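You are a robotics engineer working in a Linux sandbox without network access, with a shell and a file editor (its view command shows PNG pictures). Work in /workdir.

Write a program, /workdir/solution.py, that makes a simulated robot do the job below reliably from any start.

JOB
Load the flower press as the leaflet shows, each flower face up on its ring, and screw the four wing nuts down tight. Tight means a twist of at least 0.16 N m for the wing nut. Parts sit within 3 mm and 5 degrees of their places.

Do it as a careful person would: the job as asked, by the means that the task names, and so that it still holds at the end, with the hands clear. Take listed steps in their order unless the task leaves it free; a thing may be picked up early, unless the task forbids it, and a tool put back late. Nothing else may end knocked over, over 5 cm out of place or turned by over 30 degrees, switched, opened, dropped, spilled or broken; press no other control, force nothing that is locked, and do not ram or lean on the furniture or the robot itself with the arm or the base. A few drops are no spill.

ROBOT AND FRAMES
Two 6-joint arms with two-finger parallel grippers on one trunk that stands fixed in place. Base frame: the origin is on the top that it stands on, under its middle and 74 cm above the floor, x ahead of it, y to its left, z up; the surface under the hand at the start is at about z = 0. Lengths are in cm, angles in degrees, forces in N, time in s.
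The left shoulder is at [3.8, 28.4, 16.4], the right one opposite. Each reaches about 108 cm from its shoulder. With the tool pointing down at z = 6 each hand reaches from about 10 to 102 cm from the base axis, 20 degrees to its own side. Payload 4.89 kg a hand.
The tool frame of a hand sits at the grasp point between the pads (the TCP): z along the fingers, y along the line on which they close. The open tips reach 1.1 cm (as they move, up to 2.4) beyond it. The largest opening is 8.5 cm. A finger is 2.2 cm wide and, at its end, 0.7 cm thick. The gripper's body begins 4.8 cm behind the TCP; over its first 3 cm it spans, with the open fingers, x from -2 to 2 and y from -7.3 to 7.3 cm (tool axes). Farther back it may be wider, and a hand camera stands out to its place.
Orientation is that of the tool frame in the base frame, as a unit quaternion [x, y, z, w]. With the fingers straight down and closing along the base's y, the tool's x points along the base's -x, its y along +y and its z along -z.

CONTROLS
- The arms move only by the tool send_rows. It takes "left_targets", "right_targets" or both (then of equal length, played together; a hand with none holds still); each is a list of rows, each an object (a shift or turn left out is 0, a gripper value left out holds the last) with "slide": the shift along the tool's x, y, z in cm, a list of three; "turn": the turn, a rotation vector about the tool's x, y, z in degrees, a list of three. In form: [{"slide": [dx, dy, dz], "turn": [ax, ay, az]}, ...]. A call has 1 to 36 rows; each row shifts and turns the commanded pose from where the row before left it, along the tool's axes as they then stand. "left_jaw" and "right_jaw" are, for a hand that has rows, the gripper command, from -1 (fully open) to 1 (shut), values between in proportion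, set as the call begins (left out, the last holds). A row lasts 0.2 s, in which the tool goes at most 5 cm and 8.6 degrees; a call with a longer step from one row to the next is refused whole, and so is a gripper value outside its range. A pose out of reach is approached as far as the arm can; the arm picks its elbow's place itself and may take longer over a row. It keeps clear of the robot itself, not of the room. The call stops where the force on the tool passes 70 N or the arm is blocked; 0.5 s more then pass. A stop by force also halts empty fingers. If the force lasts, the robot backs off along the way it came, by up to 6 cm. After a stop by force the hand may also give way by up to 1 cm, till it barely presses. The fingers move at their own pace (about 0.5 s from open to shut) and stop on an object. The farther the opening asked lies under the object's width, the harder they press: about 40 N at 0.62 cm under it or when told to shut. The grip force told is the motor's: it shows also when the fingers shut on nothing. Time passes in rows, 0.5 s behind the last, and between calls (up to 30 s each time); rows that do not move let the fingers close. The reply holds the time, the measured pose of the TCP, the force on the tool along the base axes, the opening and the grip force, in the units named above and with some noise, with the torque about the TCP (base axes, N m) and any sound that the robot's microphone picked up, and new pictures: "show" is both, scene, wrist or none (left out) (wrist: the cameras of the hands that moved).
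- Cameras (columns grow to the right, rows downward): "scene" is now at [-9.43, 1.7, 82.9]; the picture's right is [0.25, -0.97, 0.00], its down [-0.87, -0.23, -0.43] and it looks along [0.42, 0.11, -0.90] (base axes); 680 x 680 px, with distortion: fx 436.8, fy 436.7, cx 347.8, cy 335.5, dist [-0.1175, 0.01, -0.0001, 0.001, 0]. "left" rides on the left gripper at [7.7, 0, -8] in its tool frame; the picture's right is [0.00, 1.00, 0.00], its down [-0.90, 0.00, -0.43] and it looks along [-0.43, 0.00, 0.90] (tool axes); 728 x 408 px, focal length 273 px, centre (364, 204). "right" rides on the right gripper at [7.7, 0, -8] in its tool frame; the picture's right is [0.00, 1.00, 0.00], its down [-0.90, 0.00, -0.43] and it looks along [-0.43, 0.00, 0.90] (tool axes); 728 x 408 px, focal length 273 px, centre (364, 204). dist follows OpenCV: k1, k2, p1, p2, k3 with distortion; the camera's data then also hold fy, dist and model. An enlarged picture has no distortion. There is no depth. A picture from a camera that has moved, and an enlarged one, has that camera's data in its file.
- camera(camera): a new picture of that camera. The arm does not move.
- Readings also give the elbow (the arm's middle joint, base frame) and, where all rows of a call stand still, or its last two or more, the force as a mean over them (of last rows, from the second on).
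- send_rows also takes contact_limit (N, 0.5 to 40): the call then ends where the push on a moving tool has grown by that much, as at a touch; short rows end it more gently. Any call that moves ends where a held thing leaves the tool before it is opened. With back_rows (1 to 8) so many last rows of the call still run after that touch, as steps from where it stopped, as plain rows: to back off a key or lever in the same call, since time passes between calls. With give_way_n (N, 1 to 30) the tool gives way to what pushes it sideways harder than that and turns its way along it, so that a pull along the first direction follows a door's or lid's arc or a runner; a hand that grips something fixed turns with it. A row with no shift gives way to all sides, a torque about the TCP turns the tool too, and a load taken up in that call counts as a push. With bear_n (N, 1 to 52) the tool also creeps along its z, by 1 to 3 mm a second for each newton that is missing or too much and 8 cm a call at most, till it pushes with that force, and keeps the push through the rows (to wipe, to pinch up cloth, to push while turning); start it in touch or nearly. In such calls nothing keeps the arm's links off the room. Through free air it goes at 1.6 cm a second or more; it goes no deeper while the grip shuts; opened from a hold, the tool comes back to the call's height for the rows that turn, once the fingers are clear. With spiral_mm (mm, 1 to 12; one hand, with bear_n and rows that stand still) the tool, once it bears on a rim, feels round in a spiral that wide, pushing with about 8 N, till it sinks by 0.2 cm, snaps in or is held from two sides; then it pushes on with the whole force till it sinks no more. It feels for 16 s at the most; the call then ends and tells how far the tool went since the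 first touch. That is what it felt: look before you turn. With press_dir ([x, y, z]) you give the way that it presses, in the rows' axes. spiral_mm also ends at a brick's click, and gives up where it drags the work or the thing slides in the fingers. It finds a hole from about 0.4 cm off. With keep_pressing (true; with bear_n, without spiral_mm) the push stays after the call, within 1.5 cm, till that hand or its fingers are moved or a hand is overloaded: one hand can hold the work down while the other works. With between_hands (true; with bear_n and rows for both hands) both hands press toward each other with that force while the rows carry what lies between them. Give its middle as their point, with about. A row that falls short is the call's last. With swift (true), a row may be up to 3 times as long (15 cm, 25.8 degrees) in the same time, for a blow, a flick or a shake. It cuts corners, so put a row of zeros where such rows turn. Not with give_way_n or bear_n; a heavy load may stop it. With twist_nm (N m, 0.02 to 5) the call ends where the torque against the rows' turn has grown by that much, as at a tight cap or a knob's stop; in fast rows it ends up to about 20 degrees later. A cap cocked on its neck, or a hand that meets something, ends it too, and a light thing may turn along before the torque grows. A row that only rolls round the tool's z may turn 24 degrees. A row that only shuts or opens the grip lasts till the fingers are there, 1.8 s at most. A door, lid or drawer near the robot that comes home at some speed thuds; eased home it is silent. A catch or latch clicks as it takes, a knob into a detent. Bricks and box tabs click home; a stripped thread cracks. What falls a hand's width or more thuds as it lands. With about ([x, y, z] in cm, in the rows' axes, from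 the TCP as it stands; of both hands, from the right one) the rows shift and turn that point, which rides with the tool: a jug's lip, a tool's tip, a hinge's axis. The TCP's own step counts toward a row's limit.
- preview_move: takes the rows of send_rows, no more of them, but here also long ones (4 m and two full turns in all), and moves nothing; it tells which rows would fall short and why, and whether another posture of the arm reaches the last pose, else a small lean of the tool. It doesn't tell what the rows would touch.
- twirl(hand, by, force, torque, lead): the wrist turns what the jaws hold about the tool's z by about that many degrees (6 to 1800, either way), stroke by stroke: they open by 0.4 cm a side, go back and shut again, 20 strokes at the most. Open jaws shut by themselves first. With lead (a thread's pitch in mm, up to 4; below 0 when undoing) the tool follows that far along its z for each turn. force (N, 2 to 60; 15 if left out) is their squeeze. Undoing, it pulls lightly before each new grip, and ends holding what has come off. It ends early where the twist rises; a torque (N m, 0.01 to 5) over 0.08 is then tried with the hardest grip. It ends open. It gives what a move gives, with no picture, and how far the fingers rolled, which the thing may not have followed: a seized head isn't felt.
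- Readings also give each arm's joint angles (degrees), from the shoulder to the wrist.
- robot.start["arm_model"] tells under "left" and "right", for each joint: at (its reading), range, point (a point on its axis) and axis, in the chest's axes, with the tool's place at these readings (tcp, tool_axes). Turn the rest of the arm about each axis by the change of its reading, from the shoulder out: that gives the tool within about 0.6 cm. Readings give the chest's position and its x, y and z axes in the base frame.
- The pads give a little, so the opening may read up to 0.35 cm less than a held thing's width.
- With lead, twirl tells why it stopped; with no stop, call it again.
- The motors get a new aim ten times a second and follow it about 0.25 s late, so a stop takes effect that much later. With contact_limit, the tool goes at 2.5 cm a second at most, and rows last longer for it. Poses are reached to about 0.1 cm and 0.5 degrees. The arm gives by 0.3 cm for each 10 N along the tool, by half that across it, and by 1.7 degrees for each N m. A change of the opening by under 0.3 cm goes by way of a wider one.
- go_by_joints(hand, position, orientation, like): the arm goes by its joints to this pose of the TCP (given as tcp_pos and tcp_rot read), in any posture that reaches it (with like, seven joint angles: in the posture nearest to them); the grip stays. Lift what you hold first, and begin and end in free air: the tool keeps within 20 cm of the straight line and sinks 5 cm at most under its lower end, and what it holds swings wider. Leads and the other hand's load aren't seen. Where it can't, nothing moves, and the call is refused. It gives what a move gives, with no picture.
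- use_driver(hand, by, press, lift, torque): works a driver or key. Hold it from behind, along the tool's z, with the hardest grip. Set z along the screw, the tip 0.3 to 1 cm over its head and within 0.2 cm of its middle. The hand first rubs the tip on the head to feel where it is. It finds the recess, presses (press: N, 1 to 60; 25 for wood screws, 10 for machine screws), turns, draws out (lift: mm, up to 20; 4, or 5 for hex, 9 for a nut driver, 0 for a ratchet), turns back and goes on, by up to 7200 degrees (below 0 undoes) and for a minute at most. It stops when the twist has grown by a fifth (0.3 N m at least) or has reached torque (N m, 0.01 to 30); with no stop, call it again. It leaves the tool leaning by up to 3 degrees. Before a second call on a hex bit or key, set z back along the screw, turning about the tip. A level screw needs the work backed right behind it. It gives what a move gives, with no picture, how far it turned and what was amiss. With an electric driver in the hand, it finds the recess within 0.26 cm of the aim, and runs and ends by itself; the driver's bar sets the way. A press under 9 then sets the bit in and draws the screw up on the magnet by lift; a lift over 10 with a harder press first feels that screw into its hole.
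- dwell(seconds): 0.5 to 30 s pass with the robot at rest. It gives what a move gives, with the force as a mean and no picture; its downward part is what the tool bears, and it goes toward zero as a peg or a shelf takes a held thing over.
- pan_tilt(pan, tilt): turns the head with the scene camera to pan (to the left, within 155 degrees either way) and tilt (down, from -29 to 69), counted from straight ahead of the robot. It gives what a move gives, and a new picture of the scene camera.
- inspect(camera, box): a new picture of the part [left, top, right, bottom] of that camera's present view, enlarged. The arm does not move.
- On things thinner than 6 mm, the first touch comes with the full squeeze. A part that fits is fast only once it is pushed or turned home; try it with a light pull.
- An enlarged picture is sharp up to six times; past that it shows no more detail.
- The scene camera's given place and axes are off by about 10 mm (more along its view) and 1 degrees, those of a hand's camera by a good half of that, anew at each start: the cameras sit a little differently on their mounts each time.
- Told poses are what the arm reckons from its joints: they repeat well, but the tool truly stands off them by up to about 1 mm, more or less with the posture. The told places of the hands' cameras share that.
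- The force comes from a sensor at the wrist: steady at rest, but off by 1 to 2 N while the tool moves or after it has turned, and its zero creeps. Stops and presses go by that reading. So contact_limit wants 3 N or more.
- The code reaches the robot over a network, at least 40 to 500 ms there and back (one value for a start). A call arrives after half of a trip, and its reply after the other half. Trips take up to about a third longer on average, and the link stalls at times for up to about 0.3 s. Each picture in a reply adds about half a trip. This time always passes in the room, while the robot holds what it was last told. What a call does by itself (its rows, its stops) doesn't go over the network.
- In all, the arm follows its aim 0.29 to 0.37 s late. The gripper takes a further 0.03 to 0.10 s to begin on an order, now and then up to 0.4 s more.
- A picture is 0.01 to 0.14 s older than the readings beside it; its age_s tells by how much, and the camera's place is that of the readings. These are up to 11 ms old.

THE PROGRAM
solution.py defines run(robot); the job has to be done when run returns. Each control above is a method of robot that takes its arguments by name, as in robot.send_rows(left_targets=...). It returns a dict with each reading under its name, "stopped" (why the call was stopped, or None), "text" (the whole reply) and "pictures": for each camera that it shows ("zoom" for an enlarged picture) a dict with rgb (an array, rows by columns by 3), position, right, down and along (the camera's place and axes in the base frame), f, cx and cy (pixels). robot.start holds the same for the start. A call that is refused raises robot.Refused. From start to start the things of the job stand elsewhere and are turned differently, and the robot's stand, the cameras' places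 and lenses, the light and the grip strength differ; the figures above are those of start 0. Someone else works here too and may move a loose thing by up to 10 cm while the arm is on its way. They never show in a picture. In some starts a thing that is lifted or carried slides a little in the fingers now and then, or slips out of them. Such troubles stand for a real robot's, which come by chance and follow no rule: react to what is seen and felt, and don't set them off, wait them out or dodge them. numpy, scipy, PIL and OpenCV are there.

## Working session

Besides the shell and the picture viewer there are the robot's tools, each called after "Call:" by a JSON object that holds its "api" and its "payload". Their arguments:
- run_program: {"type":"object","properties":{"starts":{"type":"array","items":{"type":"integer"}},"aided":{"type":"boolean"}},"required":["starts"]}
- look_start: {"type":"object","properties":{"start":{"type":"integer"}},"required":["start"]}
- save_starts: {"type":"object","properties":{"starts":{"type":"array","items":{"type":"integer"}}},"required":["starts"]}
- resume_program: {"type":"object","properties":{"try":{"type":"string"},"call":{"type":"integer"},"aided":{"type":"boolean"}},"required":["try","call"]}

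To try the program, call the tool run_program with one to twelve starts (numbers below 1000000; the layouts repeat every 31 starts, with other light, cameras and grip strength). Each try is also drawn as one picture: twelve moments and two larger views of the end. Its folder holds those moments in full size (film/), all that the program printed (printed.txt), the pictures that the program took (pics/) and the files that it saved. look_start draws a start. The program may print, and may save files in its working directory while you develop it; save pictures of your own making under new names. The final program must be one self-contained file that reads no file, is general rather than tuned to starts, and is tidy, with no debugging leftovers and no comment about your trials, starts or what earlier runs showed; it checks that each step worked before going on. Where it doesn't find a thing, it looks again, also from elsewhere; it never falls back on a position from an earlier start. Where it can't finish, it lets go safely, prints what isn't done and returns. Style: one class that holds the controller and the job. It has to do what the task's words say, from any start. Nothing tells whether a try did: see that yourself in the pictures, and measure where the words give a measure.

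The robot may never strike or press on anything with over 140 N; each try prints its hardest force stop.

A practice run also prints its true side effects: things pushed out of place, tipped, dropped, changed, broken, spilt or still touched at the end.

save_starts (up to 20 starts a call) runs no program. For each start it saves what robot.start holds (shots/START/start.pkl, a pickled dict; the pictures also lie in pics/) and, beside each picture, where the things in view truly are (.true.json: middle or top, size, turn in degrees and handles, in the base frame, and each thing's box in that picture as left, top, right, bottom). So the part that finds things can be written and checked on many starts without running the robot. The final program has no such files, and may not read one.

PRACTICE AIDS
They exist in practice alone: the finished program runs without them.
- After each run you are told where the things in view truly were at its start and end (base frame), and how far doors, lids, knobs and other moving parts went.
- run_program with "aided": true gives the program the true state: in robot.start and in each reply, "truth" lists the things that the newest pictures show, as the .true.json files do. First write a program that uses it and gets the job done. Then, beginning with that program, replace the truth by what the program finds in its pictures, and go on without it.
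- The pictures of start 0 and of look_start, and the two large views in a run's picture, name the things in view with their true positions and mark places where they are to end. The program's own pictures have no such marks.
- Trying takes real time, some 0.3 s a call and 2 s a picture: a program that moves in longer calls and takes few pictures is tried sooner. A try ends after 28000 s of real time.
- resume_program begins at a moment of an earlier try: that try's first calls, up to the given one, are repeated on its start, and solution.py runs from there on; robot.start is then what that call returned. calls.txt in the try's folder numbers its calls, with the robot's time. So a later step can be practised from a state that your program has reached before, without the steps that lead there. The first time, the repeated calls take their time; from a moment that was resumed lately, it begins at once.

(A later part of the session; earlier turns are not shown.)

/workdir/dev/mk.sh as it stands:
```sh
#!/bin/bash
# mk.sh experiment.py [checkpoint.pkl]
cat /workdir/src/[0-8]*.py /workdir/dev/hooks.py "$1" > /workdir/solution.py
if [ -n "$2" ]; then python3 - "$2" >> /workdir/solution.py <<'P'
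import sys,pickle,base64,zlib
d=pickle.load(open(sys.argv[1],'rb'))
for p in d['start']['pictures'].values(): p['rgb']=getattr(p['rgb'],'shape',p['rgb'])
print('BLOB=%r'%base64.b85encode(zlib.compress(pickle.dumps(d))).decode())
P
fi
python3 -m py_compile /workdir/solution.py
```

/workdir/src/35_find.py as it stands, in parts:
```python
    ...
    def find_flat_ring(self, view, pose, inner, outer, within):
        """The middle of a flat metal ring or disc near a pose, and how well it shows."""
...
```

```bash
cd /workdir; cat src/40_survey.py src/50_pads.py
```

```text
    # -------------------------------------------------------------- survey

    def note(self, kind, pose):
        """Keeps a thing in mind, or corrects the place of one that is known already."""
        for thing in self.known(kind):
            if self.gap(thing.pose, pose)[0] < 2.4:
                thing.pose = pose
                return thing
        self.things.append(SimpleNamespace(kind=kind, pose=pose))
        return self.things[-1]

    def known(self, kind):
        return [thing for thing in self.things if thing.kind == kind]

    def forget(self, *gone):
        self.things = [thing for thing in self.things if not any(thing is other for other in gone)]

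    def heading(self, hand, point):
        """Direction from an arm's foot to a point."""
        x, y, _ = np.asarray(point) - self.arms[hand].points[0]
        return np.degrees(np.arctan2(y, x))

    def parking(self, hand):
        x, y, _ = self.arms[hand].points[0]
        return self.pointing_down((x + 30, y + 3 * np.sign(y), 40))

    def park(self, hand):
        if self.gap(self.pose(hand), self.parking(hand))[0] > 2:
            self.travel(hand, self.parking(hand))

    def take_over(self, hand):
        """Gets the other hand out of the way."""
        self.park(OTHER[hand])
        self.busy = hand

    def overview(self):
        """Finds the press and the tall things near it with the head camera."""
        for hand in self.arms:
            self.slide(hand, (0, 0, max(0, 38 - self.pose(hand)[2, 3])), step=4)
        for hand in self.arms:
            self.park(hand)
        pan, tilt = self.now["head pan, tilt"]
        for turn in (20, -20, 0, None):
            view = self.look("scene")
            bases = self.find_bases(view)
            if bases:
                break
            if turn is None:
                raise RuntimeError("the press is nowhere to be seen")
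            self.call("pan_tilt", pan=pan + turn, tilt=tilt - 4)
        for pose in self.find_pots(view):
            self.note("pot", pose)
        for pose in self.find_leaflets(view):
            self.note("leaflet", pose)
            self.note("wall", self.flat(self.apply(pose, (LEAFLET_LENGTH, 0, 0))))
        seen = self.fit([view], "base", self.on_level(bases[0], BASE_TOP, view), reaches=(1.0, 0.6))[0]
        self.stack, self.bolts = self.note("stack", seen), self.note("bolts", seen)

    def on_level(self, pose, height, view):
        """pose moved along the line of sight to a height."""
        camera = view.pose[:3, 3]
        return self.flat(camera + (pose[:3, 3] - camera) * (height - camera[2]) / (pose[2, 3] - camera[2]),
                         self.yaw_of(pose))

    def calibrate(self, hand):
        """Looks at the press from several sides; solves for its place and for how the camera sits."""
        press = self.stack.pose
        home = self.heading(hand, press[:3, 3])
        views, traces = [], []
        for turn, height, ahead, aside in ((0, 36, 8, 0), (-120, 26, 6, 6), (-120, 26, 10, -7), (0, 24, 6, -7),
                                           (0, 24, 6, 7), (120, 26, 10, 7), (120, 26, 6, -6), (60, 22, 5, 0)):
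            place = press[:3, 3] + self.spin(UP, home + turn) @ (self.mounts[hand][0, 3] - ahead, aside, 0)
            goal = self.pointing_down((*place[:2], height + self.mounts[hand][2, 3]), home + turn)
            if self.clearance(hand, [goal]) < 1.5:
                continue
            self.travel(hand, goal)
            view = self.zoom(hand, press[:3, 3], 13)
            for base in self.find_bases(view)[:1]:
                base, share = self.fit([view], "base", base, FREE, (0.4, 0.2, 0.15))
                if share > 0.5 and self.gap(base, press)[0] < 6:
                    views.append(view)
                    traces.append(self.trace(view, self.models["base"], base, 0.15))
                    press = self.on_level(base, BASE_TOP, view)
        if len(views) < 4:
            raise RuntimeError(f"the {hand} camera does not get a clear view of the press")

        def errors(change):
            correction, pose = self.nudged(np.eye(4), change[:6]), self.nudged(press, change[6:] @ np.eye(6)[LEVEL])
            return np.concatenate([self.misfit(traced, view.told @ correction, pose)
                                   for traced, view in zip(traces, views)] + [change[:6] * 0.01])

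        change = np.zeros(9)
        for scale in (0.5, 0.05):
            change = least_squares(errors, change, loss="soft_l1", f_scale=scale).x
        self.corrections[hand] = self.nudged(np.eye(4), change[:6])
        self.press[hand] = self.nudged(press, change[6:] @ np.eye(6)[LEVEL])
        self.debug("calibrate", hand, len(views), change[:6], self.press[hand][:3, 3], self.yaw_of(self.press[hand]), np.median(np.abs(errors(change))))
        shift = self.press[hand][:3, 3] - self.stack.pose[:3, 3]
        for thing in self.known("leaflet") + self.known("wall") + self.known("pot"):
            thing.pose = self.shifted(thing.pose, shift)
        self.stack.pose = self.bolts.pose = self.press[hand]

    def calibrate_head(self):
        """Corrects the head camera's pose so that it sees the press where the hands found it."""
        press = self.press["scene"] = self.bolts.pose
        view = self.zoom("scene", press[:3, 3], 15)
        bases = self.find_bases(view)
        if not bases:
            raise RuntimeError("the head camera does not get a clear view of the press")
        base = self.fit([view], "base", bases[0], FLOATING, (0.4, 0.2, 0.15))[0]
        traced = self.trace(view, self.models["base"], base, 0.15)

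        def errors(change):
            return np.concatenate([self.misfit(traced, self.nudged(view.told, change), press), change * 0.15])

        change = np.zeros(6)
        for scale in (1.0, 0.1):
            change = least_squares(errors, change, loss="soft_l1", f_scale=scale).x
        self.corrections["scene"] = self.nudged(np.eye(4), change)
        self.debug("head", change, np.median(np.abs(errors(change))))

    def in_press(self, pose):
        """Whether a pose lies over the base or its tabs."""
        x, y, _ = np.abs(self.apply(np.linalg.inv(self.bolts.pose), pose[:3, 3]))
        return max(x, y) < BASE_HALF or (x < 1.5 and y < BASE_HALF + 2.5)

    def take_stock(self, view):
        """Notes the loose things in a whole picture, but not what is in the press or drawn on the leaflet."""
        chart = self.table_chart(view, 0)
        elsewhere = self.paper(chart) | ~self.table_top(chart)
        for kind, finder in self.finders.items():
            for pose in finder(view):
                behind = np.linalg.norm(chart.places - self.on_level(pose, 0, view)[:3, 3], axis=2) < 0.5
                heights = np.linspace(BASE_TOP, self.stack.pose[2, 3], 3)
                if not (elsewhere[behind].any() or any(self.in_press(self.on_level(pose, z, view)) for z in heights)):
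                    self.note(kind, pose)
        if not self.known("pot"):
            for pose in self.find_pots(view):
                self.note("pot", pose)

    def look_down(self, hand, target, height, yaw=None):
        """Puts a hand's camera straight over a point; False if there is no room for that."""
        yaw = self.heading(hand, target) if yaw is None else yaw
        for turn in (0, 45, -45, 90, -90, 180):
            goal = self.viewpoint(hand, target, height, yaw + turn)
            if self.clearance(hand, [goal]) > 1.5 and self.route(hand, self.pose(hand), goal):
                self.travel(hand, goal)
                return True
        return False

    def survey(self, hand, spots=((4, 8, 180), (-12, 18, 0), (8, 32, 90)), height=44):
        """Looks over the hand's half of the table from above."""
        self.take_over(hand)
        side = np.sign(self.arms[hand].points[0][1])
        for ahead, aside, yaw in spots:
            if self.look_down(hand, self.bolts.pose[:3, 3] + (ahead, aside * side, 0), height, yaw * side):
                self.take_stock(self.look(hand))

    def stock(self, kind):
        """The known parts of a kind; if there are none, they are looked for from farther and from nearer."""
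        closer = [(ahead, aside, 0) for ahead, aside in product((-14, 14), (10, 30, 48))]
        for hand, options in product((self.busy, OTHER[self.busy]), ({}, {"spots": closer, "height": 30})):
            if not self.known(kind):
                self.survey(hand, **options)
        self.require(self.known(kind), f"no loose {kind} is to be seen")
        return self.known(kind)

    def get_ready(self):
        self.things = []
        self.overview()
        for hand in ("right", "left"):
            self.calibrate(hand)
            self.survey(hand)
            self.park(hand)
        self.calibrate_head()
        for first, second in combinations(self.known("washer"), 2):
            x, y, _ = second.pose[:3, 3] - first.pose[:3, 3]
            if abs(np.hypot(x, y) - WASHER_SPACING) < 0.4:
                self.rail = np.degrees(np.arctan2(y, x))
        self.debug([(t.kind, *t.pose[:2, 3].round().astype(int).tolist()) for t in self.things], self.rail)

    # ---------------------------------------------------------------- pads

    def pinch_pose(self, side, flip, lift, tilt, depth, opening, pivot):
        """Tool pose whose lower finger carries the edge of a pad.

        side is the pad's frame when it lies flat: origin under its middle, x away from the hand. The
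        pad is raised by the angle lift about a line pivot beyond its middle, the fingers slope by
        tilt and reach depth past the edge. flip picks the side of the hand that the camera is on.
        """
        edge = np.array([pivot, 0, 0]) + self.spin((0, 1, 0), lift) @ (-PAD_HALF - pivot, 0, 0)
        along, _, across = self.spin((0, 1, 0), tilt).T
        position = edge + across * opening / 2 - along * (self.tip_reach(opening) - depth)
        return side @ self.frame(position, np.array([np.cross(flip * across, along), flip * across, along]).T)

    def scoop_path(self, pad, turn, flip):
        """Tool poses that bring a finger under a pad's overhanging edge and raise that edge."""
        side = self.flat((*pad[:2, 3], BLOCK_TOP), self.yaw_of(pad) + turn)
        under = self.pinch_pose(side, flip, -1.5, 45, 2.0, SCOOP_OPENING, BLOCK_HALF)
        outside = self.shifted(under, -2.7 * side[:3, 0])
        raised = [self.pinch_pose(side, flip, lift, tilt, depth, SCOOP_OPENING, BLOCK_HALF)
                  for lift, tilt, depth in ((2, 42, 2.2), (7, 37, 2.5), (12, 31, 2.9))]
        pinched = self.pinch_pose(side, flip, PAD_LIFT, PAD_LIFT, 3.3, PAD_THICK, BLOCK_HALF)
        return [self.shifted(outside, 5 * UP), outside, under, *raised, pinched, self.shifted(pinched, 6 * UP)]

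    def lowering_path(self, side, flip, depth):
        """Tool poses that let the raised edge of a pad down and slide the finger out from under it."""
        return [self.pinch_pose(side @ self.frame((-back, 0, 0)), flip, lift, tilt, min(depth, most), LOWER_OPENING, PAD_HALF)
                for lift, tilt, most, back in ((19, 27, 2, 0.15), (14, 33, 1.6, 0.25), (10, 38, 1.4, 0.3), (7, 42, 1.2, 0.35),
                                               (4.5, 45, 0.8, 0.35), (3, 45, 0.3, 0.35), (2.5, 45, -1, 0.35))]

    def pad_seat(self, hand, turn, height):
        return self.press[hand] @ self.flat((0, 0, height - BASE_TOP), turn)

    def tilted_pad(self, seat):
        """Pose of a pad's upper face when its far edge stands on a seat and its near edge is raised."""
        return self.nudged(seat, (PAD_HALF, 0, 0, 0, PAD_LIFT, 0)) @ self.frame((-PAD_HALF, 0, PAD_THICK))

    def pad_grip(self, flip):
        """The usual pose of a pinched pad in the tool's frame, and spheres that cover the pad."""
        grip = np.linalg.inv(self.pinch_pose(np.eye(4), flip, PAD_LIFT, PAD_LIFT, PAD_DEPTH, PAD_THICK, PAD_HALF))
        grip = grip @ self.tilted_pad(np.eye(4))
        spots = [(x, y, -PAD_THICK / 2) for x, y in product(np.linspace(-6.6, 6.6, 7), repeat=2) if abs(x) + abs(y) < 11.5]
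        return grip, np.c_[self.apply(grip, spots), np.full(len(spots), 0.9)]

    def pad_hover(self, seat, grip):
        shift = (BOLT_TOP + 1.5 - seat[2, 3]) * UP - 0.55 * seat[:3, 0]
        return self.shifted(self.tilted_pad(seat), shift) @ np.linalg.inv(grip)

    def plan_pad(self, pads, height):
        """The pad, hand and sides that leave the most room for taking, carrying and laying it."""
        plans = []
        for hand, flip in product(self.arms, (1, -1)):
            seats = []
            for turn in (0, 90, 180, 270):
                seat = self.pad_seat(hand, turn, height)
                hover = self.pad_hover(seat, self.pad_grip(flip)[0])
                path = self.line(hover, *self.lowering_path(seat, flip, PAD_DEPTH))
                room = self.clearance(hand, path, LOWER_OPENING, (self.stack, "table", "parked"), -0.5)
                if room > -0.5:
                    seats.append((min(room, self.in_view(hand, hover, seat[:3, 3]) - 4), seat, hover))
            for pad, turn in product(pads, (0, 90, 180, 270)):
                path = self.scoop_path(pad.pose, turn, flip)
                steps = self.line(*path[:3], *path[-2:])
                if self.clearance(hand, steps, SCOOP_OPENING, (pad, "parked"), -0.6) > -0.6:
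                    free = self.clearance(hand, steps, SCOOP_OPENING, (pad, "table", "parked"))
                    for room, seat, hover in seats:
                        change = np.abs(self.inverse(hand, hover) - self.inverse(hand, path[-1])).max()
                        plans.append(SimpleNamespace(merit=min(room, free, 1.5) - change / 200, pad=pad, hand=hand,
                                                     flip=flip, turn=turn, seat=seat, hover=hover, path=path))
        for plan in sorted(plans, key=lambda plan: -plan.merit)[:12]:
            hand = plan.hand
            there = self.route(hand, self.pose(hand), plan.path[0], SCOOP_OPENING, ("parked",))
            self.load[hand] = self.pad_grip(plan.flip)[1]
            back = there and self.route(hand, plan.path[-1], plan.hover, PAD_THICK, (plan.pad, "parked"))
            self.load[hand] = NO_LOAD
            if back:
                return plan
        raise RuntimeError("no hand has room to take a pad to the press")

    def seen_by_head(self, hand, expected, free):
        """A pad's pose near the press as the head camera sees it, in the reckoning of a hand, or None."""
        to_head = self.press["scene"] @ np.linalg.inv(self.press[hand])
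        expected = to_head @ expected
        view = self.zoom("scene", expected[:3, 3], 10)
        for pose in self.find_rings(self.chart(view, expected, 10, 0.12)):
            turn = self.wrap(self.yaw_of(np.linalg.inv(expected) @ pose), 90)
            pose, share = self.fit([view], "pad", self.frame(pose[:3, 3], expected[:3, :3] @ self.spin(UP, turn)), free)
            self.debug("head sees", share)
            if share > 0.5:
                return np.linalg.inv(to_head) @ pose
        return None

    def pinch_pad(self, plan):
        """Measures a pad on its block, slips a finger under its edge and lifts it."""
        hand, pad = plan.hand, plan.pad
        self.take_over(hand)
        self.travel(hand, plan.path[0], SCOOP_OPENING)
        expected = self.flat((*pad.pose[:2, 3], BLOCK_TOP + PAD_THICK), self.yaw_of(pad.pose))
        pose, share = self.fit([self.zoom(hand, pad.pose[:3, 3], 8)], "pad", expected)
        self.debug("close", share, self.coordinates(pose))
        if share < 0.5:
            self.forget(pad)
            raise RuntimeError("a pad is not where it was")
        pad.pose = pose
        path = self.scoop_path(pose, plan.turn, plan.flip)
        self.move(hand, *path[:2], contact_limit=10)
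        self.require(not self.now["stopped"] and not self.move(hand, path[2], step=0.8, contact_limit=8),
                     "a finger does not get under the pad")
        self.move(hand, *path[3:-1], step=1.3, swing=4)
        grip, spheres = self.pad_grip(plan.flip)
        self.held = SimpleNamespace(hand=hand, kind="pad", pose=grip, width=PAD_THICK, back=path[:-3:-1],
                                    opening=SCOOP_OPENING, away=path[-3::-1])
        self.set_jaws(hand, 0)
        self.move(hand, path[-1], step=1.5)
        pad.kind, pad.pose = "block", self.shifted(pose, -PAD_THICK * UP)
        self.require(self.still_held(hand), "the pad did not come along")
        self.load[hand] = spheres

    def lower_pad(self, hand, seat):
        """Lets the far edge of the held pad down between the bolts; False if it catches on them."""
        rise = BOLT_TOP - seat[2, 3]
        for stages in ((rise, 0.55), (1.5, 0.35)), ((0.25, 0.1),):
            seen = self.seen_by_head(hand, self.pose(hand) @ self.held.pose, LEVEL)
            self.require(seen is not None, "the head camera does not see the held pad")
            self.debug("grip change", self.coordinates(np.linalg.inv(self.pose(hand) @ self.held.pose) @ seen))
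            self.held.pose = np.linalg.inv(self.pose(hand)) @ seen
            for height, back in stages:
                goal = self.shifted(self.tilted_pad(seat), height * UP - back * seat[:3, 0]) @ np.linalg.inv(self.held.pose)
                self.move(hand, goal, step=0.5, swing=3, contact_limit=5)
                show(self, hand, "down")
                if self.gap(self.pose(hand), goal)[0] > 0.5:
                    return False
        return True

    def lay_pad(self):
        top = self.stack.pose[2, 3]
        plan = self.plan_pad(self.stock("pad"), self.level)
        hand, seat = plan.hand, plan.seat
        self.debug("plan", plan.merit, hand, plan.pad.pose[:2, 3], plan.flip, plan.turn, self.yaw_of(seat))
        self.pinch_pad(plan)
        self.travel(hand, plan.hover)
        for tries_left in (2, 1, 0):
            if self.lower_pad(hand, seat):
                break
            self.slide(hand, (plan.hover[2, 3] - self.pose(hand)[2, 3]) * UP)
            self.require(tries_left, "the pad catches on the bolts")
        tips = self.apply(np.linalg.inv(self.held.pose), (0, 0, self.tip_reach(PAD_THICK)))
        path = self.lowering_path(seat @ self.frame((0, tips[1], top - self.level)), plan.flip, PAD_HALF + tips[0] + 0.2)
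        self.release(hand, LOWER_OPENING)
        self.move(hand, *path, step=0.6, swing=4)
        self.move(hand, self.shifted(path[-1], 7 * UP - 3 * seat[:3, 0]), step=2)
        place = self.pad_seat(hand, 0, top + PAD_THICK)
        seen = self.seen_by_head(hand, place, FREE)
        self.require(seen is not None, "the pad is not to be seen in the press")
        error = self.coordinates(np.linalg.inv(place) @ seen)
        self.debug("laid pad", error)
        self.require(np.abs(error[:3]).max() < 0.5 and np.abs(error[3:]).max() < 4, "the pad lies askew in the press")
        self.level = top + PAD_THICK
        self.stack.pose = self.shifted(self.stack.pose, PAD_THICK * UP)
```

```bash
cd /workdir; cat src/55_pick.py src/60_board.py src/65_bolts.py src/80_job.py
```

```text
    # ------------------------------------------------- gripping from above

    def grip_pose(self, kind, pose, yaw):
        grip = GRIPS[kind]
        return self.pointing_down(pose[:3, 3] + (self.tip_reach(grip.width) - grip.depth) * UP, yaw)

    def lookouts(self, hand, kind, pose, yaw):
        """Two tool poses above a part: one with the camera straight over it, one ready to go down."""
        ready = self.shifted(self.grip_pose(kind, pose, yaw), (8 if kind == "board" else 4.5) * UP)
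        return [self.nudged(ready, (-self.mounts[hand][0, 3], 0, -5, 0, 0, 0)), ready]

    def grip_yaws(self, thing):
        """A nut is gripped by its wing tips, a washer across the rail that it lies on."""
        if thing.kind == "nut":
            return self.yaw_of(thing.pose) + np.array([90, 270])
        if thing.kind == "washer" and self.rail is not None and abs(thing.pose[2, 3] - WASHER_TOP) < 0.3:
            return self.rail + np.array([0, 180])
        return np.arange(0, 360, 30)

    def plan_pick(self, things):
        """The part, hand and yaw that leave enough room and need the least travel; strays in the press come first."""
        plans = []
        for thing, hand in product([thing for thing in things if self.in_press(thing.pose)] or things, self.arms):
            for yaw in self.grip_yaws(thing):
                pose = self.grip_pose(thing.kind, thing.pose, yaw)
                room = self.clearance(hand, self.line(*self.lookouts(hand, thing.kind, thing.pose, yaw), pose),
                                      GRIPS[thing.kind].width + 1.2, (thing, self.stack, "table", "parked"), -1)
                roll = abs(self.wrap(yaw - self.heading(hand, pose[:3, 3])))
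                if room > -1:
                    plans.append((min(room, 1.5) - self.gap(self.pose(hand), pose)[0] / 200 - roll / 500, thing, hand, yaw))
        self.require(plans, f"no hand has room to grip a {things[0].kind}")
        return max(plans, key=lambda plan: plan[0])[1:]

    def refine(self, view, kind, pose):
        """A part's exact pose at the height of a rough one, and how well it fits."""
        if kind == "nut":
            return self.find_flat_ring(view, pose, BORE_RADIUS, BOSS_RADIUS, 0.8)
        if kind == "board":
            return self.fit([view], kind, pose, FLOATING, (0.4, 0.2, 0.15))
        return self.fit([view], kind, pose, [0, 1], (0.45, 0.3, 0.2, 0.2))

    def sight(self, hand, thing, within):
        """The camera's place and the part's pose in an enlarged picture, if the part is about where it was."""
        grip, best = GRIPS[thing.kind], (0.45, None)
        view = self.zoom(hand, thing.pose[:3, 3], 12 if thing.kind == "board" else 3.2 + within)
        for height in (thing.pose[2, 3], *np.add(grip.rests, grip.face)):
            expected = self.on_level(thing.pose, height, view)
            for pose in self.finders[thing.kind](view, height):
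                if self.gap(pose, expected)[0] < within + 1:
                    pose, share = self.refine(view, thing.kind, pose)
                    self.debug("sight", thing.kind, share, pose[:3, 3], self.yaw_of(pose))
                    best = max(best, (share, pose), key=lambda fit: fit[0])
            if best[0] > 0.7:
                break
        return view.pose[:3, 3], best[1]

    def locate(self, hand, thing, yaw):
        """Measures a part from two sides and ends above it; a part that isn't there is forgotten."""
        rays = []
        for index, within in enumerate((2.0, 1.5)):
            self.travel(hand, self.lookouts(hand, thing.kind, thing.pose, yaw)[index], GRIPS[thing.kind].width + 1.2)
            camera, pose = self.sight(hand, thing, within)
            if pose is None:
                self.forget(thing)
                raise RuntimeError(f"a {thing.kind} is not where it was")
            rays.append((camera, pose[:3, 3] - camera))
            thing.pose = self.flat(pose[:3, 3], self.yaw_of(thing.pose if index else pose))
        (first, along), (second, across) = rays
        lengths = np.linalg.lstsq(np.c_[along, -across], second - first, rcond=None)[0]
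        point = first + lengths[0] * along
        miss = np.linalg.norm(point - second - lengths[1] * across)
        self.debug("locate", thing.kind, point, "miss", miss)
        self.require(miss < 0.25 and abs(point[2] - thing.pose[2, 3]) < 1.2, f"a {thing.kind} moved while it was measured")
        thing.pose = self.flat(point, self.yaw_of(thing.pose))

    def close_on_flower(self, hand, opening):
        """Shuts the fingers in short steps until they just bear on a flower; more would crush it."""
        for tighter in (0, 0.02, 0.04):
            self.set_jaws(hand, opening - tighter + 0.33)
            self.set_jaws(hand, opening - tighter)
            if self.now[hand + "_finger_force"] >= 0.6:
                return

    def pick(self, kind):
        """Takes up a part and gives the hand that holds it."""
        grip = GRIPS[kind]
        thing, hand, yaw = self.plan_pick(self.stock(kind))
        self.debug("pick", kind, hand, thing.pose[:3, 3], yaw)
        self.take_over(hand)
        self.locate(hand, thing, yaw)
        if kind == "nut":
            yaw += self.wrap(self.grip_yaws(thing)[0] - yaw, 180)
        goal = self.grip_pose(kind, thing.pose, yaw)
        self.move(hand, self.shifted(goal, (4 if kind == "board" else 2.5) * UP), opening=grip.width + 0.7)
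        self.require(not self.move(hand, self.shifted(goal, 0.9 * UP), step=0.5, contact_limit=5), f"the way to a {kind} is blocked")
        if self.move(hand, goal, step=0.15, contact_limit=4):
            self.slide(hand, 0.06 * UP)
        else:
            self.settle(hand, goal[:3, 3], 0.08, 2)
        if kind in FLOWERS:
            self.close_on_flower(hand, grip.width - grip.squeeze)
        else:
            self.set_jaws(hand, grip.width - grip.squeeze)
        show(self, hand, "gripped")
        here, above = self.pose(hand), self.shifted(self.pose(hand), 4 * UP)
        self.held = SimpleNamespace(hand=hand, kind=kind, pose=np.linalg.inv(here) @ thing.pose, width=grip.width,
                                    back=[above, here], opening=grip.width + 0.8, away=[above])
        self.slide(hand, 4 * UP, step=1.5)
        self.forget(thing)
        if kind == "board" and thing.pose[2, 3] > BLOCK_TOP:
            self.note("block", self.shifted(thing.pose, -BOARD_THICK * UP))
        self.require(self.still_held(hand), f"the {kind} did not come along")
        spots = [(x, y, -0.6) for x, y in product(np.linspace(-7.2, 7.2, 7), repeat=2)] if kind == "board" else [ORIGIN]
        self.load[hand] = np.c_[self.apply(self.held.pose, spots), np.full(len(spots), 1.1 if kind == "board" else grip.width / 2)]
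        return hand

    def still_held(self, hand):
        """Whether the part is between the fingers; measures anew where it is in them."""
        held = self.held
        if held is None or held.hand != hand or abs(self.width(hand) - held.width) > 0.3:
            return False
        if held.kind == "pad":
            return True
        expected = self.pose(hand) @ held.pose
        view = self.zoom(hand, expected[:3, 3], 12 if held.kind == "board" else 2.4)
        if held.kind == "board":
            pose, share = self.fit([view], "board", expected, FREE)
        else:
            pose, share = self.refine(view, held.kind, expected)
        self.debug("in hand", held.kind, share, self.coordinates(np.linalg.inv(expected) @ pose))
        if share > 0.4:
            held.pose = np.linalg.inv(self.pose(hand)) @ pose
        return share > 0.4

    def release(self, hand, opening):
        self.held, self.load[hand] = None, NO_LOAD
        self.set_jaws(hand, opening)

    def best_yaw(self, hand, kind, pose, yaws):
        """The yaw at which a part is set down with the most room."""
        def merit(yaw):
            goal = self.grip_pose(kind, pose, yaw)
            room = self.clearance(hand, [self.shifted(goal, 6 * UP), goal], GRIPS[kind].width + 0.8, (self.stack, "table"))
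            return min(room, 1.5) - abs(self.wrap(yaw - self.heading(hand, pose[:3, 3]))) / 500
        return max(yaws, key=merit)

    def hold_over(self, hand, point, height):
        """Brings the middle of the held part straight over a point, with the TCP at a height."""
        position = np.array([*(point - self.pose(hand)[:3, :3] @ self.held.pose[:3, 3])[:2], height])
        self.slide(hand, position - self.pose(hand)[:3, 3] + 0.2 * UP)
        self.settle(hand, position, 0.04, 4)

    def view_of_stack(self):
        """An enlarged picture of the stack from straight above, by the hand that is at work."""
        middle = self.pad_seat(self.busy, 0, self.level)[:3, 3]
        self.require(self.look_down(self.busy, middle, self.level + 23), "there is no room to look at the press")
        return self.zoom(self.busy, middle, 10.5)

    def note_strays(self, view, kind, places, within):
        """Notes the parts that lie on the stack, but not in one of the places."""
        self.forget(*[thing for thing in self.known(kind) if self.in_press(thing.pose)])
        for pose in self.finders[kind](view, self.level + GRIPS[kind].face):
            pose, share = self.refine(view, kind, pose)
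            if share > 0.5 and self.in_press(pose) and all(np.hypot(*(pose[:3, 3] - place)[:2]) > within for place in places):
                self.debug("stray", kind, pose[:3, 3])
                self.note(kind, pose)

    # ------------------------------------------------------------- flowers

    def flower_place(self, hand, corner):
        """Where a flower's heart belongs: midway between its ring and that ring's place in the press."""
        seat, offset = self.pad_seat(hand, 0, self.level + HEART_HEIGHT), np.array([*corner, 0]) * RING_OFFSET
        return (self.apply(seat @ self.pad_shift, offset) + self.apply(seat, offset)) / 2

    def bare_rings(self, kind, corners):
        """Looks at the top pad and gives the rings that have no flower on their middle."""
        view, seat = self.view_of_stack(), self.pad_seat(self.busy, 0, self.level)
        pad, share = self.fit([view], "pad", seat)
        if share > 0.4:
            self.pad_shift = np.linalg.inv(seat) @ pad
        places = {corner: self.flower_place(self.busy, corner) for corner in corners}
        fits = {corner: self.refine(view, kind, self.flat(place)) for corner, place in places.items()}
        self.debug("rings", share, self.coordinates(self.pad_shift), [(round(share, 2), (pose[:2, 3] - places[c][:2]).round(2).tolist()) for c, (pose, share) in fits.items()])
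        filled = [corner for corner, (pose, share) in fits.items()
                  if share > 0.6 and np.linalg.norm(pose[:3, 3] - places[corner]) < 0.17]
        self.note_strays(view, kind, [places[corner] for corner in filled], 1.0)
        return [corner for corner in corners if corner not in filled]

    def lay_flower(self, kind, corner):
        hand, grip = self.pick(kind), GRIPS[kind]
        place = self.flower_place(hand, corner)
        turns = np.degrees(np.arctan2(corner[1], corner[0])) + np.array([0, 180]) if any(corner) else np.arange(0, 360, 45)
        yaw = self.best_yaw(hand, kind, self.flat(place), self.yaw_of(self.press[hand]) + turns)
        goal = self.grip_pose(kind, self.flat(place), yaw)
        self.travel(hand, self.shifted(goal, (BOLT_TOP + 3 - self.level) * UP))
        self.move(hand, self.shifted(goal, 1.8 * UP), step=1.5)
        self.require(self.still_held(hand), f"the {kind} has slipped out")
        self.hold_over(hand, place, self.level + 0.12 + max(self.tip_reach(grip.width), self.held.pose[2, 3] + HEART_HEIGHT))
        self.release(hand, grip.width + 0.7)
        self.slide(hand, 8 * UP, step=2)
        self.stack.pose = self.shifted(self.stack.pose, (self.level + FLOWER_THICK - self.stack.pose[2, 3]) * UP)

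    # ----------------------------------------------------------- top board

    def lay_board(self):
        hand = self.pick("board")
        seat = self.pad_seat(hand, 0, self.level + BOARD_THICK)
        square = self.yaw_of(seat) + self.yaw_of(self.pose(hand)) + 180 - self.yaw_of(self.pose(hand) @ self.held.pose)
        load, self.load[hand] = self.load[hand], NO_LOAD
        seat = seat @ self.flat(ORIGIN, self.best_yaw(hand, "board", seat, square + np.arange(0, 360, 90)) - square)
        self.load[hand], rise = load, BOLT_TOP - self.level
        self.travel(hand, self.shifted(seat, (rise + 2.5) * UP) @ np.linalg.inv(self.held.pose))
        for offset in ((0, 0, 0), (0, 0, 0), (0.15, 0, 0), (-0.15, 0, 0), (0, 0.15, 0), (0, -0.15, 0), None):
            self.require(offset and self.still_held(hand), "the top board does not go over the bolts")
            goal = self.shifted(seat, (rise + 0.4) * UP + offset) @ np.linalg.inv(self.held.pose)
            self.move(hand, goal, step=0.7, swing=2)
            self.settle(hand, goal[:3, 3], 0.05, 4)
            self.slide(hand, -(rise + 0.7) * UP, step=0.15, contact_limit=7)
            short = (self.pose(hand) @ self.held.pose)[2, 3] - seat[2, 3]
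            self.debug("board short", short)
            if short < 0.4:
                break
            self.slide(hand, (rise + 1 - short) * UP)
        self.release(hand, GRIPS["board"].width + 1.5)
        self.slide(hand, 7 * UP, step=2)
        self.level += BOARD_THICK
        self.stack.pose = self.shifted(self.stack.pose, BOARD_THICK * UP)
        self.note("lid", self.stack.pose)

    # ---------------------------------------------------- washers and nuts

    def on_bolt(self, hand, corner, height):
        return self.apply(self.press[hand], (*np.multiply(corner, BOLT_OFFSET), height - BASE_TOP))

    def thread_on(self, hand, corner, depth):
        """Measures a bolt's tip and slips the held washer or nut over it, at least 0.4 cm and at most depth."""
        kind, grip = self.held.kind, GRIPS[self.held.kind]
        tip = self.on_bolt(hand, corner, BOLT_TOP)
        place = self.flat(tip + grip.face * UP)
        yaw = self.best_yaw(hand, kind, self.shifted(place, 3 * UP), self.heading(hand, tip) + np.arange(0, 360, 45))
        self.travel(hand, self.lookouts(hand, kind, place, yaw)[0])
        seen, share = self.find_flat_ring(self.zoom(hand, tip, 1.2), self.flat(tip), 0, BOLT_TIP_RADIUS, 0.35)
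        self.debug("tip", share, seen[:3, 3] - tip)
        tip = seen[:3, 3] if share > 0.35 else tip
        self.move(hand, self.shifted(self.grip_pose(kind, place, yaw), 2 * UP))
        for offset in ((0, 0, 0), (0, 0, 0), (0.12, 0, 0), (-0.12, 0, 0), (0, 0.12, 0), (0, -0.12, 0)):
            self.require(self.still_held(hand), f"the {kind} has slipped out")
            touching = BOLT_TOP + grip.face + self.held.pose[2, 3]
            self.hold_over(hand, tip + offset, touching + 0.45)
            self.slide(hand, -(depth + 0.45) * UP, step=0.12, contact_limit=4)
            reached = touching - self.pose(hand)[2, 3]
            self.debug("threaded", kind, reached)
            if reached > 0.4:
                self.release(hand, grip.width + 0.8)
                self.slide(hand, 4 * UP, step=2)
                return
            self.held.pose[2, 3] -= reached
            self.slide(hand, 1.0 * UP)
        raise RuntimeError(f"the {kind} does not go over its bolt")

    def bare_bolts(self):
        """Looks at the top board and gives the bolts that have no washer round them."""
        view = self.view_of_stack()
        places = {corner: self.on_bolt(self.busy, corner, self.level + WASHER_THICK) for corner in CROSSWISE}
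        fits = {corner: self.refine(view, "washer", self.flat(place)) for corner, place in places.items()}
        self.debug("bolts", [(round(share, 2), (pose[:2, 3] - places[c][:2]).round(2).tolist()) for c, (pose, share) in fits.items()])
        self.note_strays(view, "washer", places.values(), 1.2)
        return [corner for corner, (pose, share) in fits.items()
                if share < 0.5 or np.linalg.norm(pose[:3, 3] - places[corner]) > 0.25]

    def lay_washer(self, corner):
        hand = self.pick("washer")
        below = max(self.tip_reach(GRIPS["washer"].width) - self.held.pose[2, 3] - WASHER_THICK, 0)
        self.thread_on(hand, corner, BOLT_TOP - self.level - below - 0.2)

    def bolts_without_nuts(self):
        """Looks at the top board and gives the bolts that have no nut on them."""
        view = self.view_of_stack()
        self.forget(*self.known("fitted nut"))
        places = {corner: self.on_bolt(self.busy, corner, BOLT_TOP) for corner in CROSSWISE}
        bare = []
        for corner, place in places.items():
            chart = self.chart(view, self.flat(place), 0.8, 0.05)
            self.debug("brass", chart.yellow.mean())
            if chart.yellow.mean() > 0.25:
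                self.note("fitted nut", self.flat(place))
            else:
                bare.append(corner)
        self.note_strays(view, "nut", places.values(), 1.5)
        return bare

    def lay_nut(self, corner):
        self.thread_on(self.pick("nut"), corner, 1.0)

    def stroke_start(self, hand, nut):
        """A tool pose on a nut's wing tips from which the wrist can make half a turn and more."""
        def room(yaw):
            poses = [self.grip_pose("nut", nut.pose, yaw - turn) for turn in range(-10, 231, 20)]
            return self.clearance(hand, poses, NUT_OPENING, (self.stack, self.bolts, *self.known("fitted nut")))
        yaw = max(self.grip_yaws(nut), key=room)
        return self.grip_pose("nut", nut.pose, yaw), yaw

    def twist(self, hand):
        """The twist on the tool at rest, against a clockwise turn."""
        return self.call("dwell", seconds=0.5)[hand + "_torque"][2]

    def screw_down(self, corner):
        """Runs a nut down by half turns, then draws it tight in small steps."""
        hand, firmly = self.busy, GRIPS["nut"].width - 0.7
        nut = SimpleNamespace(kind="nut", pose=self.flat(self.on_bolt(hand, corner, BOLT_TOP + 0.2)))
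        self.locate(hand, nut, self.heading(hand, nut.pose[:3, 3]))
        start, yaw = self.stroke_start(hand, nut)
        self.travel(hand, self.shifted(start, 3.5 * UP), NUT_OPENING)
        self.require(not self.move(hand, start, step=0.5, contact_limit=5), "the way to a nut's wings is blocked")
        self.settle(hand, start[:3, 3], 0.04, 4)
        height, seated = start[2, 3], start[2, 3] - nut.pose[2, 3] + self.level + WASHER_THICK + BOSS_HEIGHT
        while True:
            self.require(height > seated - 0.35, "a nut turns without getting tight")
            slack = self.now[hand + "_torque"][2]
            self.require(self.set_jaws(hand, firmly) > firmly + 0.5, "the fingers miss a nut's wing tips")
            near = height < seated + 0.15
            stopped = self.roll(hand, 180, 6 if near else 23, THREAD_PITCH / 2, twist_nm=0.17 if near else 0.22)
            self.debug("stroke", height - seated, self.width(hand), self.now[hand + "_finger_force"], self.now[hand + "_torque"][2] - slack, self.now[hand + "_wrist_force"], (stopped or "")[:50])
            if stopped and self.draw_tight(hand, slack):
                break
            turned = self.wrap(yaw + 180 - self.yaw_of(self.pose(hand)) - 170) + 170
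            height -= THREAD_PITCH * turned / 360
            self.set_jaws(hand, NUT_OPENING)
            self.roll(hand, -180, sink=self.pose(hand)[2, 3] - height)
            self.require(abs(turned - 180) < 20, "a nut binds on its thread")
        self.require(height < seated + 0.25, "a nut is stuck above its washer")
        self.slide(hand, 4 * UP, step=2)

    def draw_tight(self, hand, slack):
        """Turns the gripped nut on until the twist is reached, and lets go; False if the twist doesn't rise."""
        twists = []
        while len(twists) < 20 and max(twists, default=0) < slack + AIMED_TWIST:
            self.roll(hand, 2.0)
            twists.append(self.twist(hand))
        self.set_jaws(hand, NUT_OPENING)
        free = self.twist(hand)
        self.debug("tight", np.round(twists, 2), slack, free)
        return max(twists) - max(slack, free) >= LEAST_TWIST

    # ----------------------------------------------------------------- job

    def let_go(self):
        """Puts back what is held, opens the fingers and draws the working hand clear."""
        hand, held = self.busy, self.held
        away = [self.nudged(self.pose(hand), (0, 0, -4, 0, 0, 0))]
        if self.still_held(hand):
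            try:
                self.travel(hand, held.back[0])
                self.move(hand, held.back[1], step=0.4, contact_limit=5)
                away = held.away
            except (RuntimeError, self.robot.Refused):
                self.slide(hand, -self.pose(hand)[2, 3] * UP, step=0.5, contact_limit=5)
                away = [self.nudged(self.pose(hand), (0, 0, -4, 0, 0, 0))]
        self.release(hand, held.opening if held else self.width(hand) + 0.8)
        self.move(hand, *away, step=1.3, swing=4)
        self.slide(hand, max(0, 16 - self.pose(hand)[2, 3]) * UP, step=2)

    def recover(self):
        """After a setback: frees the hand and looks at what now lies below it."""
        self.let_go()
        if self.busy in self.press and self.look_down(self.busy, self.pose(self.busy)[:3, 3] * (1, 1, 0), 34):
            self.take_stock(self.look(self.busy))

    def attempt(self, step, *arguments):
        for _ in range(TRIES - 1):
            try:
                return step(*arguments)
            except (RuntimeError, self.robot.Refused) as trouble:
                print(f"Trying again: {trouble}")
                self.debug("SETBACK", trouble)
                self.recover()
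        return step(*arguments)

    def fill(self, empty_places, put):
        """Puts parts in until a look shows none of their places empty."""
        def put_next():
            empty = empty_places()
            if empty:
                put(empty[0])
            return not empty

        self.require(any(self.attempt(put_next) for _ in range(4 + TRIES)), "the parts do not stay in their places")

    def work(self):
        pad = partial(self.attempt, self.lay_pad)
        steps = [
            ("finding the press and its parts", partial(self.attempt, self.get_ready)),
            ("the first pad", pad),
            ("the daisies", partial(self.fill, partial(self.bare_rings, "daisy", CORNERS), partial(self.lay_flower, "daisy"))),
            ("the second pad", pad),
            ("the gerbera", partial(self.fill, partial(self.bare_rings, "gerbera", [(0, 0)]), partial(self.lay_flower, "gerbera"))),
            ("the third pad", pad),
            ("the top board", partial(self.attempt, self.lay_board)),
            ("the washers", partial(self.fill, self.bare_bolts, self.lay_washer)),
            ("putting on the wing nuts", partial(self.fill, self.bolts_without_nuts, self.lay_nut)),
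            *[(f"tightening wing nut {number}", partial(self.attempt, self.screw_down, corner))
              for number, corner in enumerate(CROSSWISE, 1)],
        ]
        steps = steps[getattr(self, "skip", 0):]
        try:
            while steps:
                steps[0][1]()
                self.skip = getattr(self, "skip", 0) + 1; checkpoint(self, f"s{self.skip}")
                steps.pop(0)
            print("The press is loaded and its four wing nuts are tight.")
        except (RuntimeError, self.robot.Refused) as trouble:
            print(f"Stopped: {trouble}. Not done: {', '.join(name for name, _ in steps)}.")
            self.let_go()
        for hand in (self.busy, OTHER[self.busy]):
            with suppress(RuntimeError, self.robot.Refused):
                self.park(hand)


def run(robot):
    FlowerPress(robot).work()
```

```bash
cd /workdir; python3 - <<'P'
import re
p='src/55_pick.py'; s=open(p).read()
s=s.replace('''            return self.find_flat_ring(view, pose, BORE_RADIUS, BOSS_RADIUS, 0.8)
''','''            pose, share = self.find_flat_ring(view, pose, BORE_RADIUS, BOSS_RADIUS, 0.8)
            return pose, 1.6 * share
''')
open(p,'w').write(s)
P
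dev/mk.sh dev/full.py
```

```text
(no output)
```

Call:
{"api": "run_program", "payload": {"starts": [0,1,2]}}

```text
start 0: the program ran to its end; ended at 704 s after 451 calls; force stops 0; side effects: none; picture: runs/038_start0/film.png
truly, at the start (base frame, cm): blotter pad middle [25.0, 32.4, 2.9], turned -75.0 degrees; blotter pad middle [25.8, 52.3, 2.9], turned -108.0 degrees; blotter pad middle [48.2, 42.5, 2.9], turned -101.0 degrees; daisy head middle [46.7, 19.1, 2.3], turned -91.0 degrees; daisy head middle [46.5, 11.9, 2.3], turned -91.0 degrees; daisy head middle [46.4, 4.7, 2.3], turned -91.0 degrees; daisy head middle [46.2, -2.5, 2.3], turned -91.0 degrees; gerbera head middle [46.1, -10.5, 2.3], turned -91.0 degrees; press top board middle [24.1, -7.6, 4.6], turned -68.0 degrees; washer middle [25.0, -22.2, 1.9], turned -90.0 degrees; washer middle [30.0, -22.2, 1.9], turned -90.0 degrees; washer middle [35.0, -22.2, 1.9], turned -90.0 degrees; washer middle [40.0, -22.2, 1.9], turned -90.0 degrees; wing nut middle [43.5, -34.9, 1.0], turned 174.0 degrees; wing nut middle [53.5, -26.6, 1.0], turned -13.0 degrees; wing nut middle [10.9, -22.8, 1.0], turned 160.0 degrees
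truly, at the end (base frame, cm): blotter pad middle [30.4, 13.0, 4.5], turned -90.0 degrees; blotter pad middle [30.5, 13.0, 2.1], turned -90.0 degrees; blotter pad middle [30.5, 13.0, 3.3], turned 90.0 degrees; daisy head middle [33.3, 15.9, 2.7], turned -16.0 degrees; press top board middle [30.6, 12.9, 7.0], turned -90.0 degrees; washer middle [25.3, -22.6, 1.9], turned -73.0 degrees; washer middle [36.7, 6.8, 6.2], turned -29.0 degrees; washer middle [24.3, 6.8, 6.2], turned -6.0 degrees; washer middle [36.7, 19.2, 6.2], turned -23.0 degrees; wing nut middle [43.5, -34.9, 1.0], turned 174.0 degrees; wing nut middle [53.5, -26.6, 1.0], turned -13.0 degrees; wing nut middle [10.9, -22.8, 1.0], turned 160.0 degrees; wing nut middle [38.0, -36.2, 1.0], turned -63.0 degrees; rest block middle [25.8, 52.3, 1.3], turned -108.0 degrees; rest block middle [48.2, 42.5, 1.3], turned -101.0 degrees; rest block middle [25.0, 32.4, 1.3], turned -75.0 degrees
Trying again: the right hand did not get to [21. 26. 19.]: it fell short
Trying again: the right hand did not get to [21. 26. 19.]: it fell short
Trying again: the right hand did not get to [21. 26. 19.]: it fell short
Trying again: the right hand did not get to [21. 26. 19.]: it fell short
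Trying again: the right hand did not get to [21. 26. 19.]: it fell short
Stopped: the right hand did not get to [21. 26. 19.]: it fell short. Not done: the washers, putting on the wing nuts, tightening wing nut 1, tightening wing nut 2, tightening wing nut 3, tightening wing nut 4.

start 1: the program ran to its end; ended at 811 s after 403 calls; force stops 0; side effects: none; picture: runs/038_start1/film.png
truly, at the start (base frame, cm): blotter pad middle [21.0, 21.7, 2.9], turned -108.0 degrees; blotter pad middle [27.1, 46.5, 2.9], turned -72.0 degrees; blotter pad middle [49.8, 29.8, 2.9], turned -77.0 degrees; daisy head middle [45.7, 9.1, 2.3], turned -86.0 degrees; daisy head middle [46.2, 2.0, 2.3], turned -86.0 degrees; daisy head middle [46.6, -5.2, 2.3], turned -86.0 degrees; daisy head middle [47.1, -12.4, 2.3], turned -86.0 degrees; gerbera head middle [47.5, -20.4, 2.3], turned -86.0 degrees; press top board middle [17.8, -13.2, 4.6], turned -108.0 degrees; washer middle [32.1, -34.3, 1.9], turned -100.0 degrees; washer middle [37.0, -35.2, 1.9], turned -100.0 degrees; washer middle [41.9, -36.0, 1.9], turned -100.0 degrees; washer middle [46.8, -36.8, 1.9], turned -100.0 degrees; wing nut middle [34.1, -16.5, 1.0], turned -32.0 degrees; leaflet middle [62.2, -2.2, 13.3], turned -89.0 degrees; peg board middle [46.6, -5.6, 1.0], turned -86.0 degrees
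truly, at the end (base frame, cm): blotter pad middle [30.5, 2.8, 2.2], turned -180.0 degrees; blotter pad middle [30.4, 4.1, 6.3], turned 89.0 degrees; blotter pad middle [30.6, 3.0, 3.3], turned -179.0 degrees; press top board middle [17.8, -13.2, 4.6], turned -108.0 degrees; washer middle [32.1, -34.3, 1.9], turned -100.0 degrees; washer middle [37.0, -35.2, 1.9], turned -100.0 degrees; washer middle [41.9, -36.0, 1.9], turned -100.0 degrees; washer middle [46.8, -36.8, 1.9], turned -100.0 degrees; wing nut middle [11.9, -30.8, 1.0], turned 92.0 degrees; wing nut middle [34.1, -16.5, 1.0], turned -32.0 degrees; wing nut middle [25.5, -43.7, 1.0], turned 125.0 degrees; rest block middle [27.1, 46.5, 1.3], turned -72.0 degrees; parts board middle [39.0, -38.3, 0.9], turned -100.0 degrees; clay plant pot middle [63.0, 55.0, 7.0], turned -90.0 degrees; rest block middle [49.8, 29.8, 1.3], turned -77.0 degrees
Trying again: the pad catches on the bolts
Trying again: the pad did not come along
Trying again: the pad lies askew in the press
Trying again: no loose pad is to be seen
Trying again: no loose pad is to be seen
Stopped: no loose pad is to be seen. Not done: the third pad, the top board, the washers, putting on the wing nuts, tightening wing nut 1, tightening wing nut 2, tightening wing nut 3, tightening wing nut 4.

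start 2: the program ran to its end; ended at 418 s after 245 calls; force stops 0; side effects: none; picture: runs/038_start2/film.png
truly, at the start (base frame, cm): blotter pad middle [23.9, 30.7, 2.9], turned -123.0 degrees; blotter pad middle [30.0, 55.9, 2.9], turned -102.0 degrees; blotter pad middle [49.0, 36.5, 2.9], turned -99.0 degrees; daisy head middle [44.4, 20.2, 2.3], turned -94.0 degrees; daisy head middle [43.9, 13.0, 2.3], turned -94.0 degrees; daisy head middle [43.4, 5.8, 2.3], turned -94.0 degrees; daisy head middle [42.9, -1.3, 2.3], turned -94.0 degrees; gerbera head middle [42.3, -9.3, 2.3], turned -94.0 degrees; press top board middle [23.7, -8.0, 4.6], turned -72.0 degrees; washer middle [20.5, -23.4, 1.9], turned -89.0 degrees; washer middle [25.5, -23.3, 1.9], turned -89.0 degrees; washer middle [30.5, -23.2, 1.9], turned -89.0 degrees; washer middle [35.5, -23.0, 1.9], turned -89.0 degrees; wing nut middle [41.1, -16.8, 1.0], turned -102.0 degrees; wing nut middle [38.2, -37.1, 1.0], turned -32.0 degrees; wing nut middle [30.4, -39.6, 1.0], turned -133.0 degrees
truly, at the end (base frame, cm): blotter pad middle [22.9, 29.7, 2.9], turned -116.0 degrees; blotter pad middle [30.5, 13.0, 2.2], turned -90.0 degrees; blotter pad middle [30.5, 13.0, 3.3], turned 90.0 degrees; gerbera head middle [30.5, 12.9, 3.9], turned -79.0 degrees; press top board middle [23.7, -8.0, 4.6], turned -72.0 degrees; washer middle [20.5, -23.4, 1.9], turned -89.0 degrees; washer middle [25.5, -23.3, 1.9], turned -89.0 degrees; washer middle [30.5, -23.2, 1.9], turned -89.0 degrees; washer middle [35.5, -23.0, 1.9], turned -89.0 degrees; wing nut middle [41.1, -16.8, 1.0], turned -102.0 degrees; wing nut middle [38.2, -37.1, 1.0], turned -32.0 degrees; wing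 nut middle [30.4, -39.6, 1.0], turned -133.0 degrees; wing nut middle [46.3, -20.2, 1.0], turned 147.0 degrees; rest block middle [30.0, 55.9, 1.3], turned -102.0 degrees; rest block middle [49.0, 36.5, 1.3], turned -99.0 degrees; parts board middle [28.0, -26.0, 0.9], turned -89.0 degrees
Trying again: the pad did not come along
Trying again: no hand has room to take a pad to the press
Trying again: no hand has room to take a pad to the press
Trying again: no hand has room to take a pad to the press
Trying again: no hand has room to take a pad to the press
Trying again: no hand has room to take a pad to the press
Stopped: no hand has room to take a pad to the press. Not done: the third pad, the top board, the washers, putting on the wing nuts, tightening wing nut 1, tightening wing nut 2, tightening wing nut 3, tightening wing nut 4.
```

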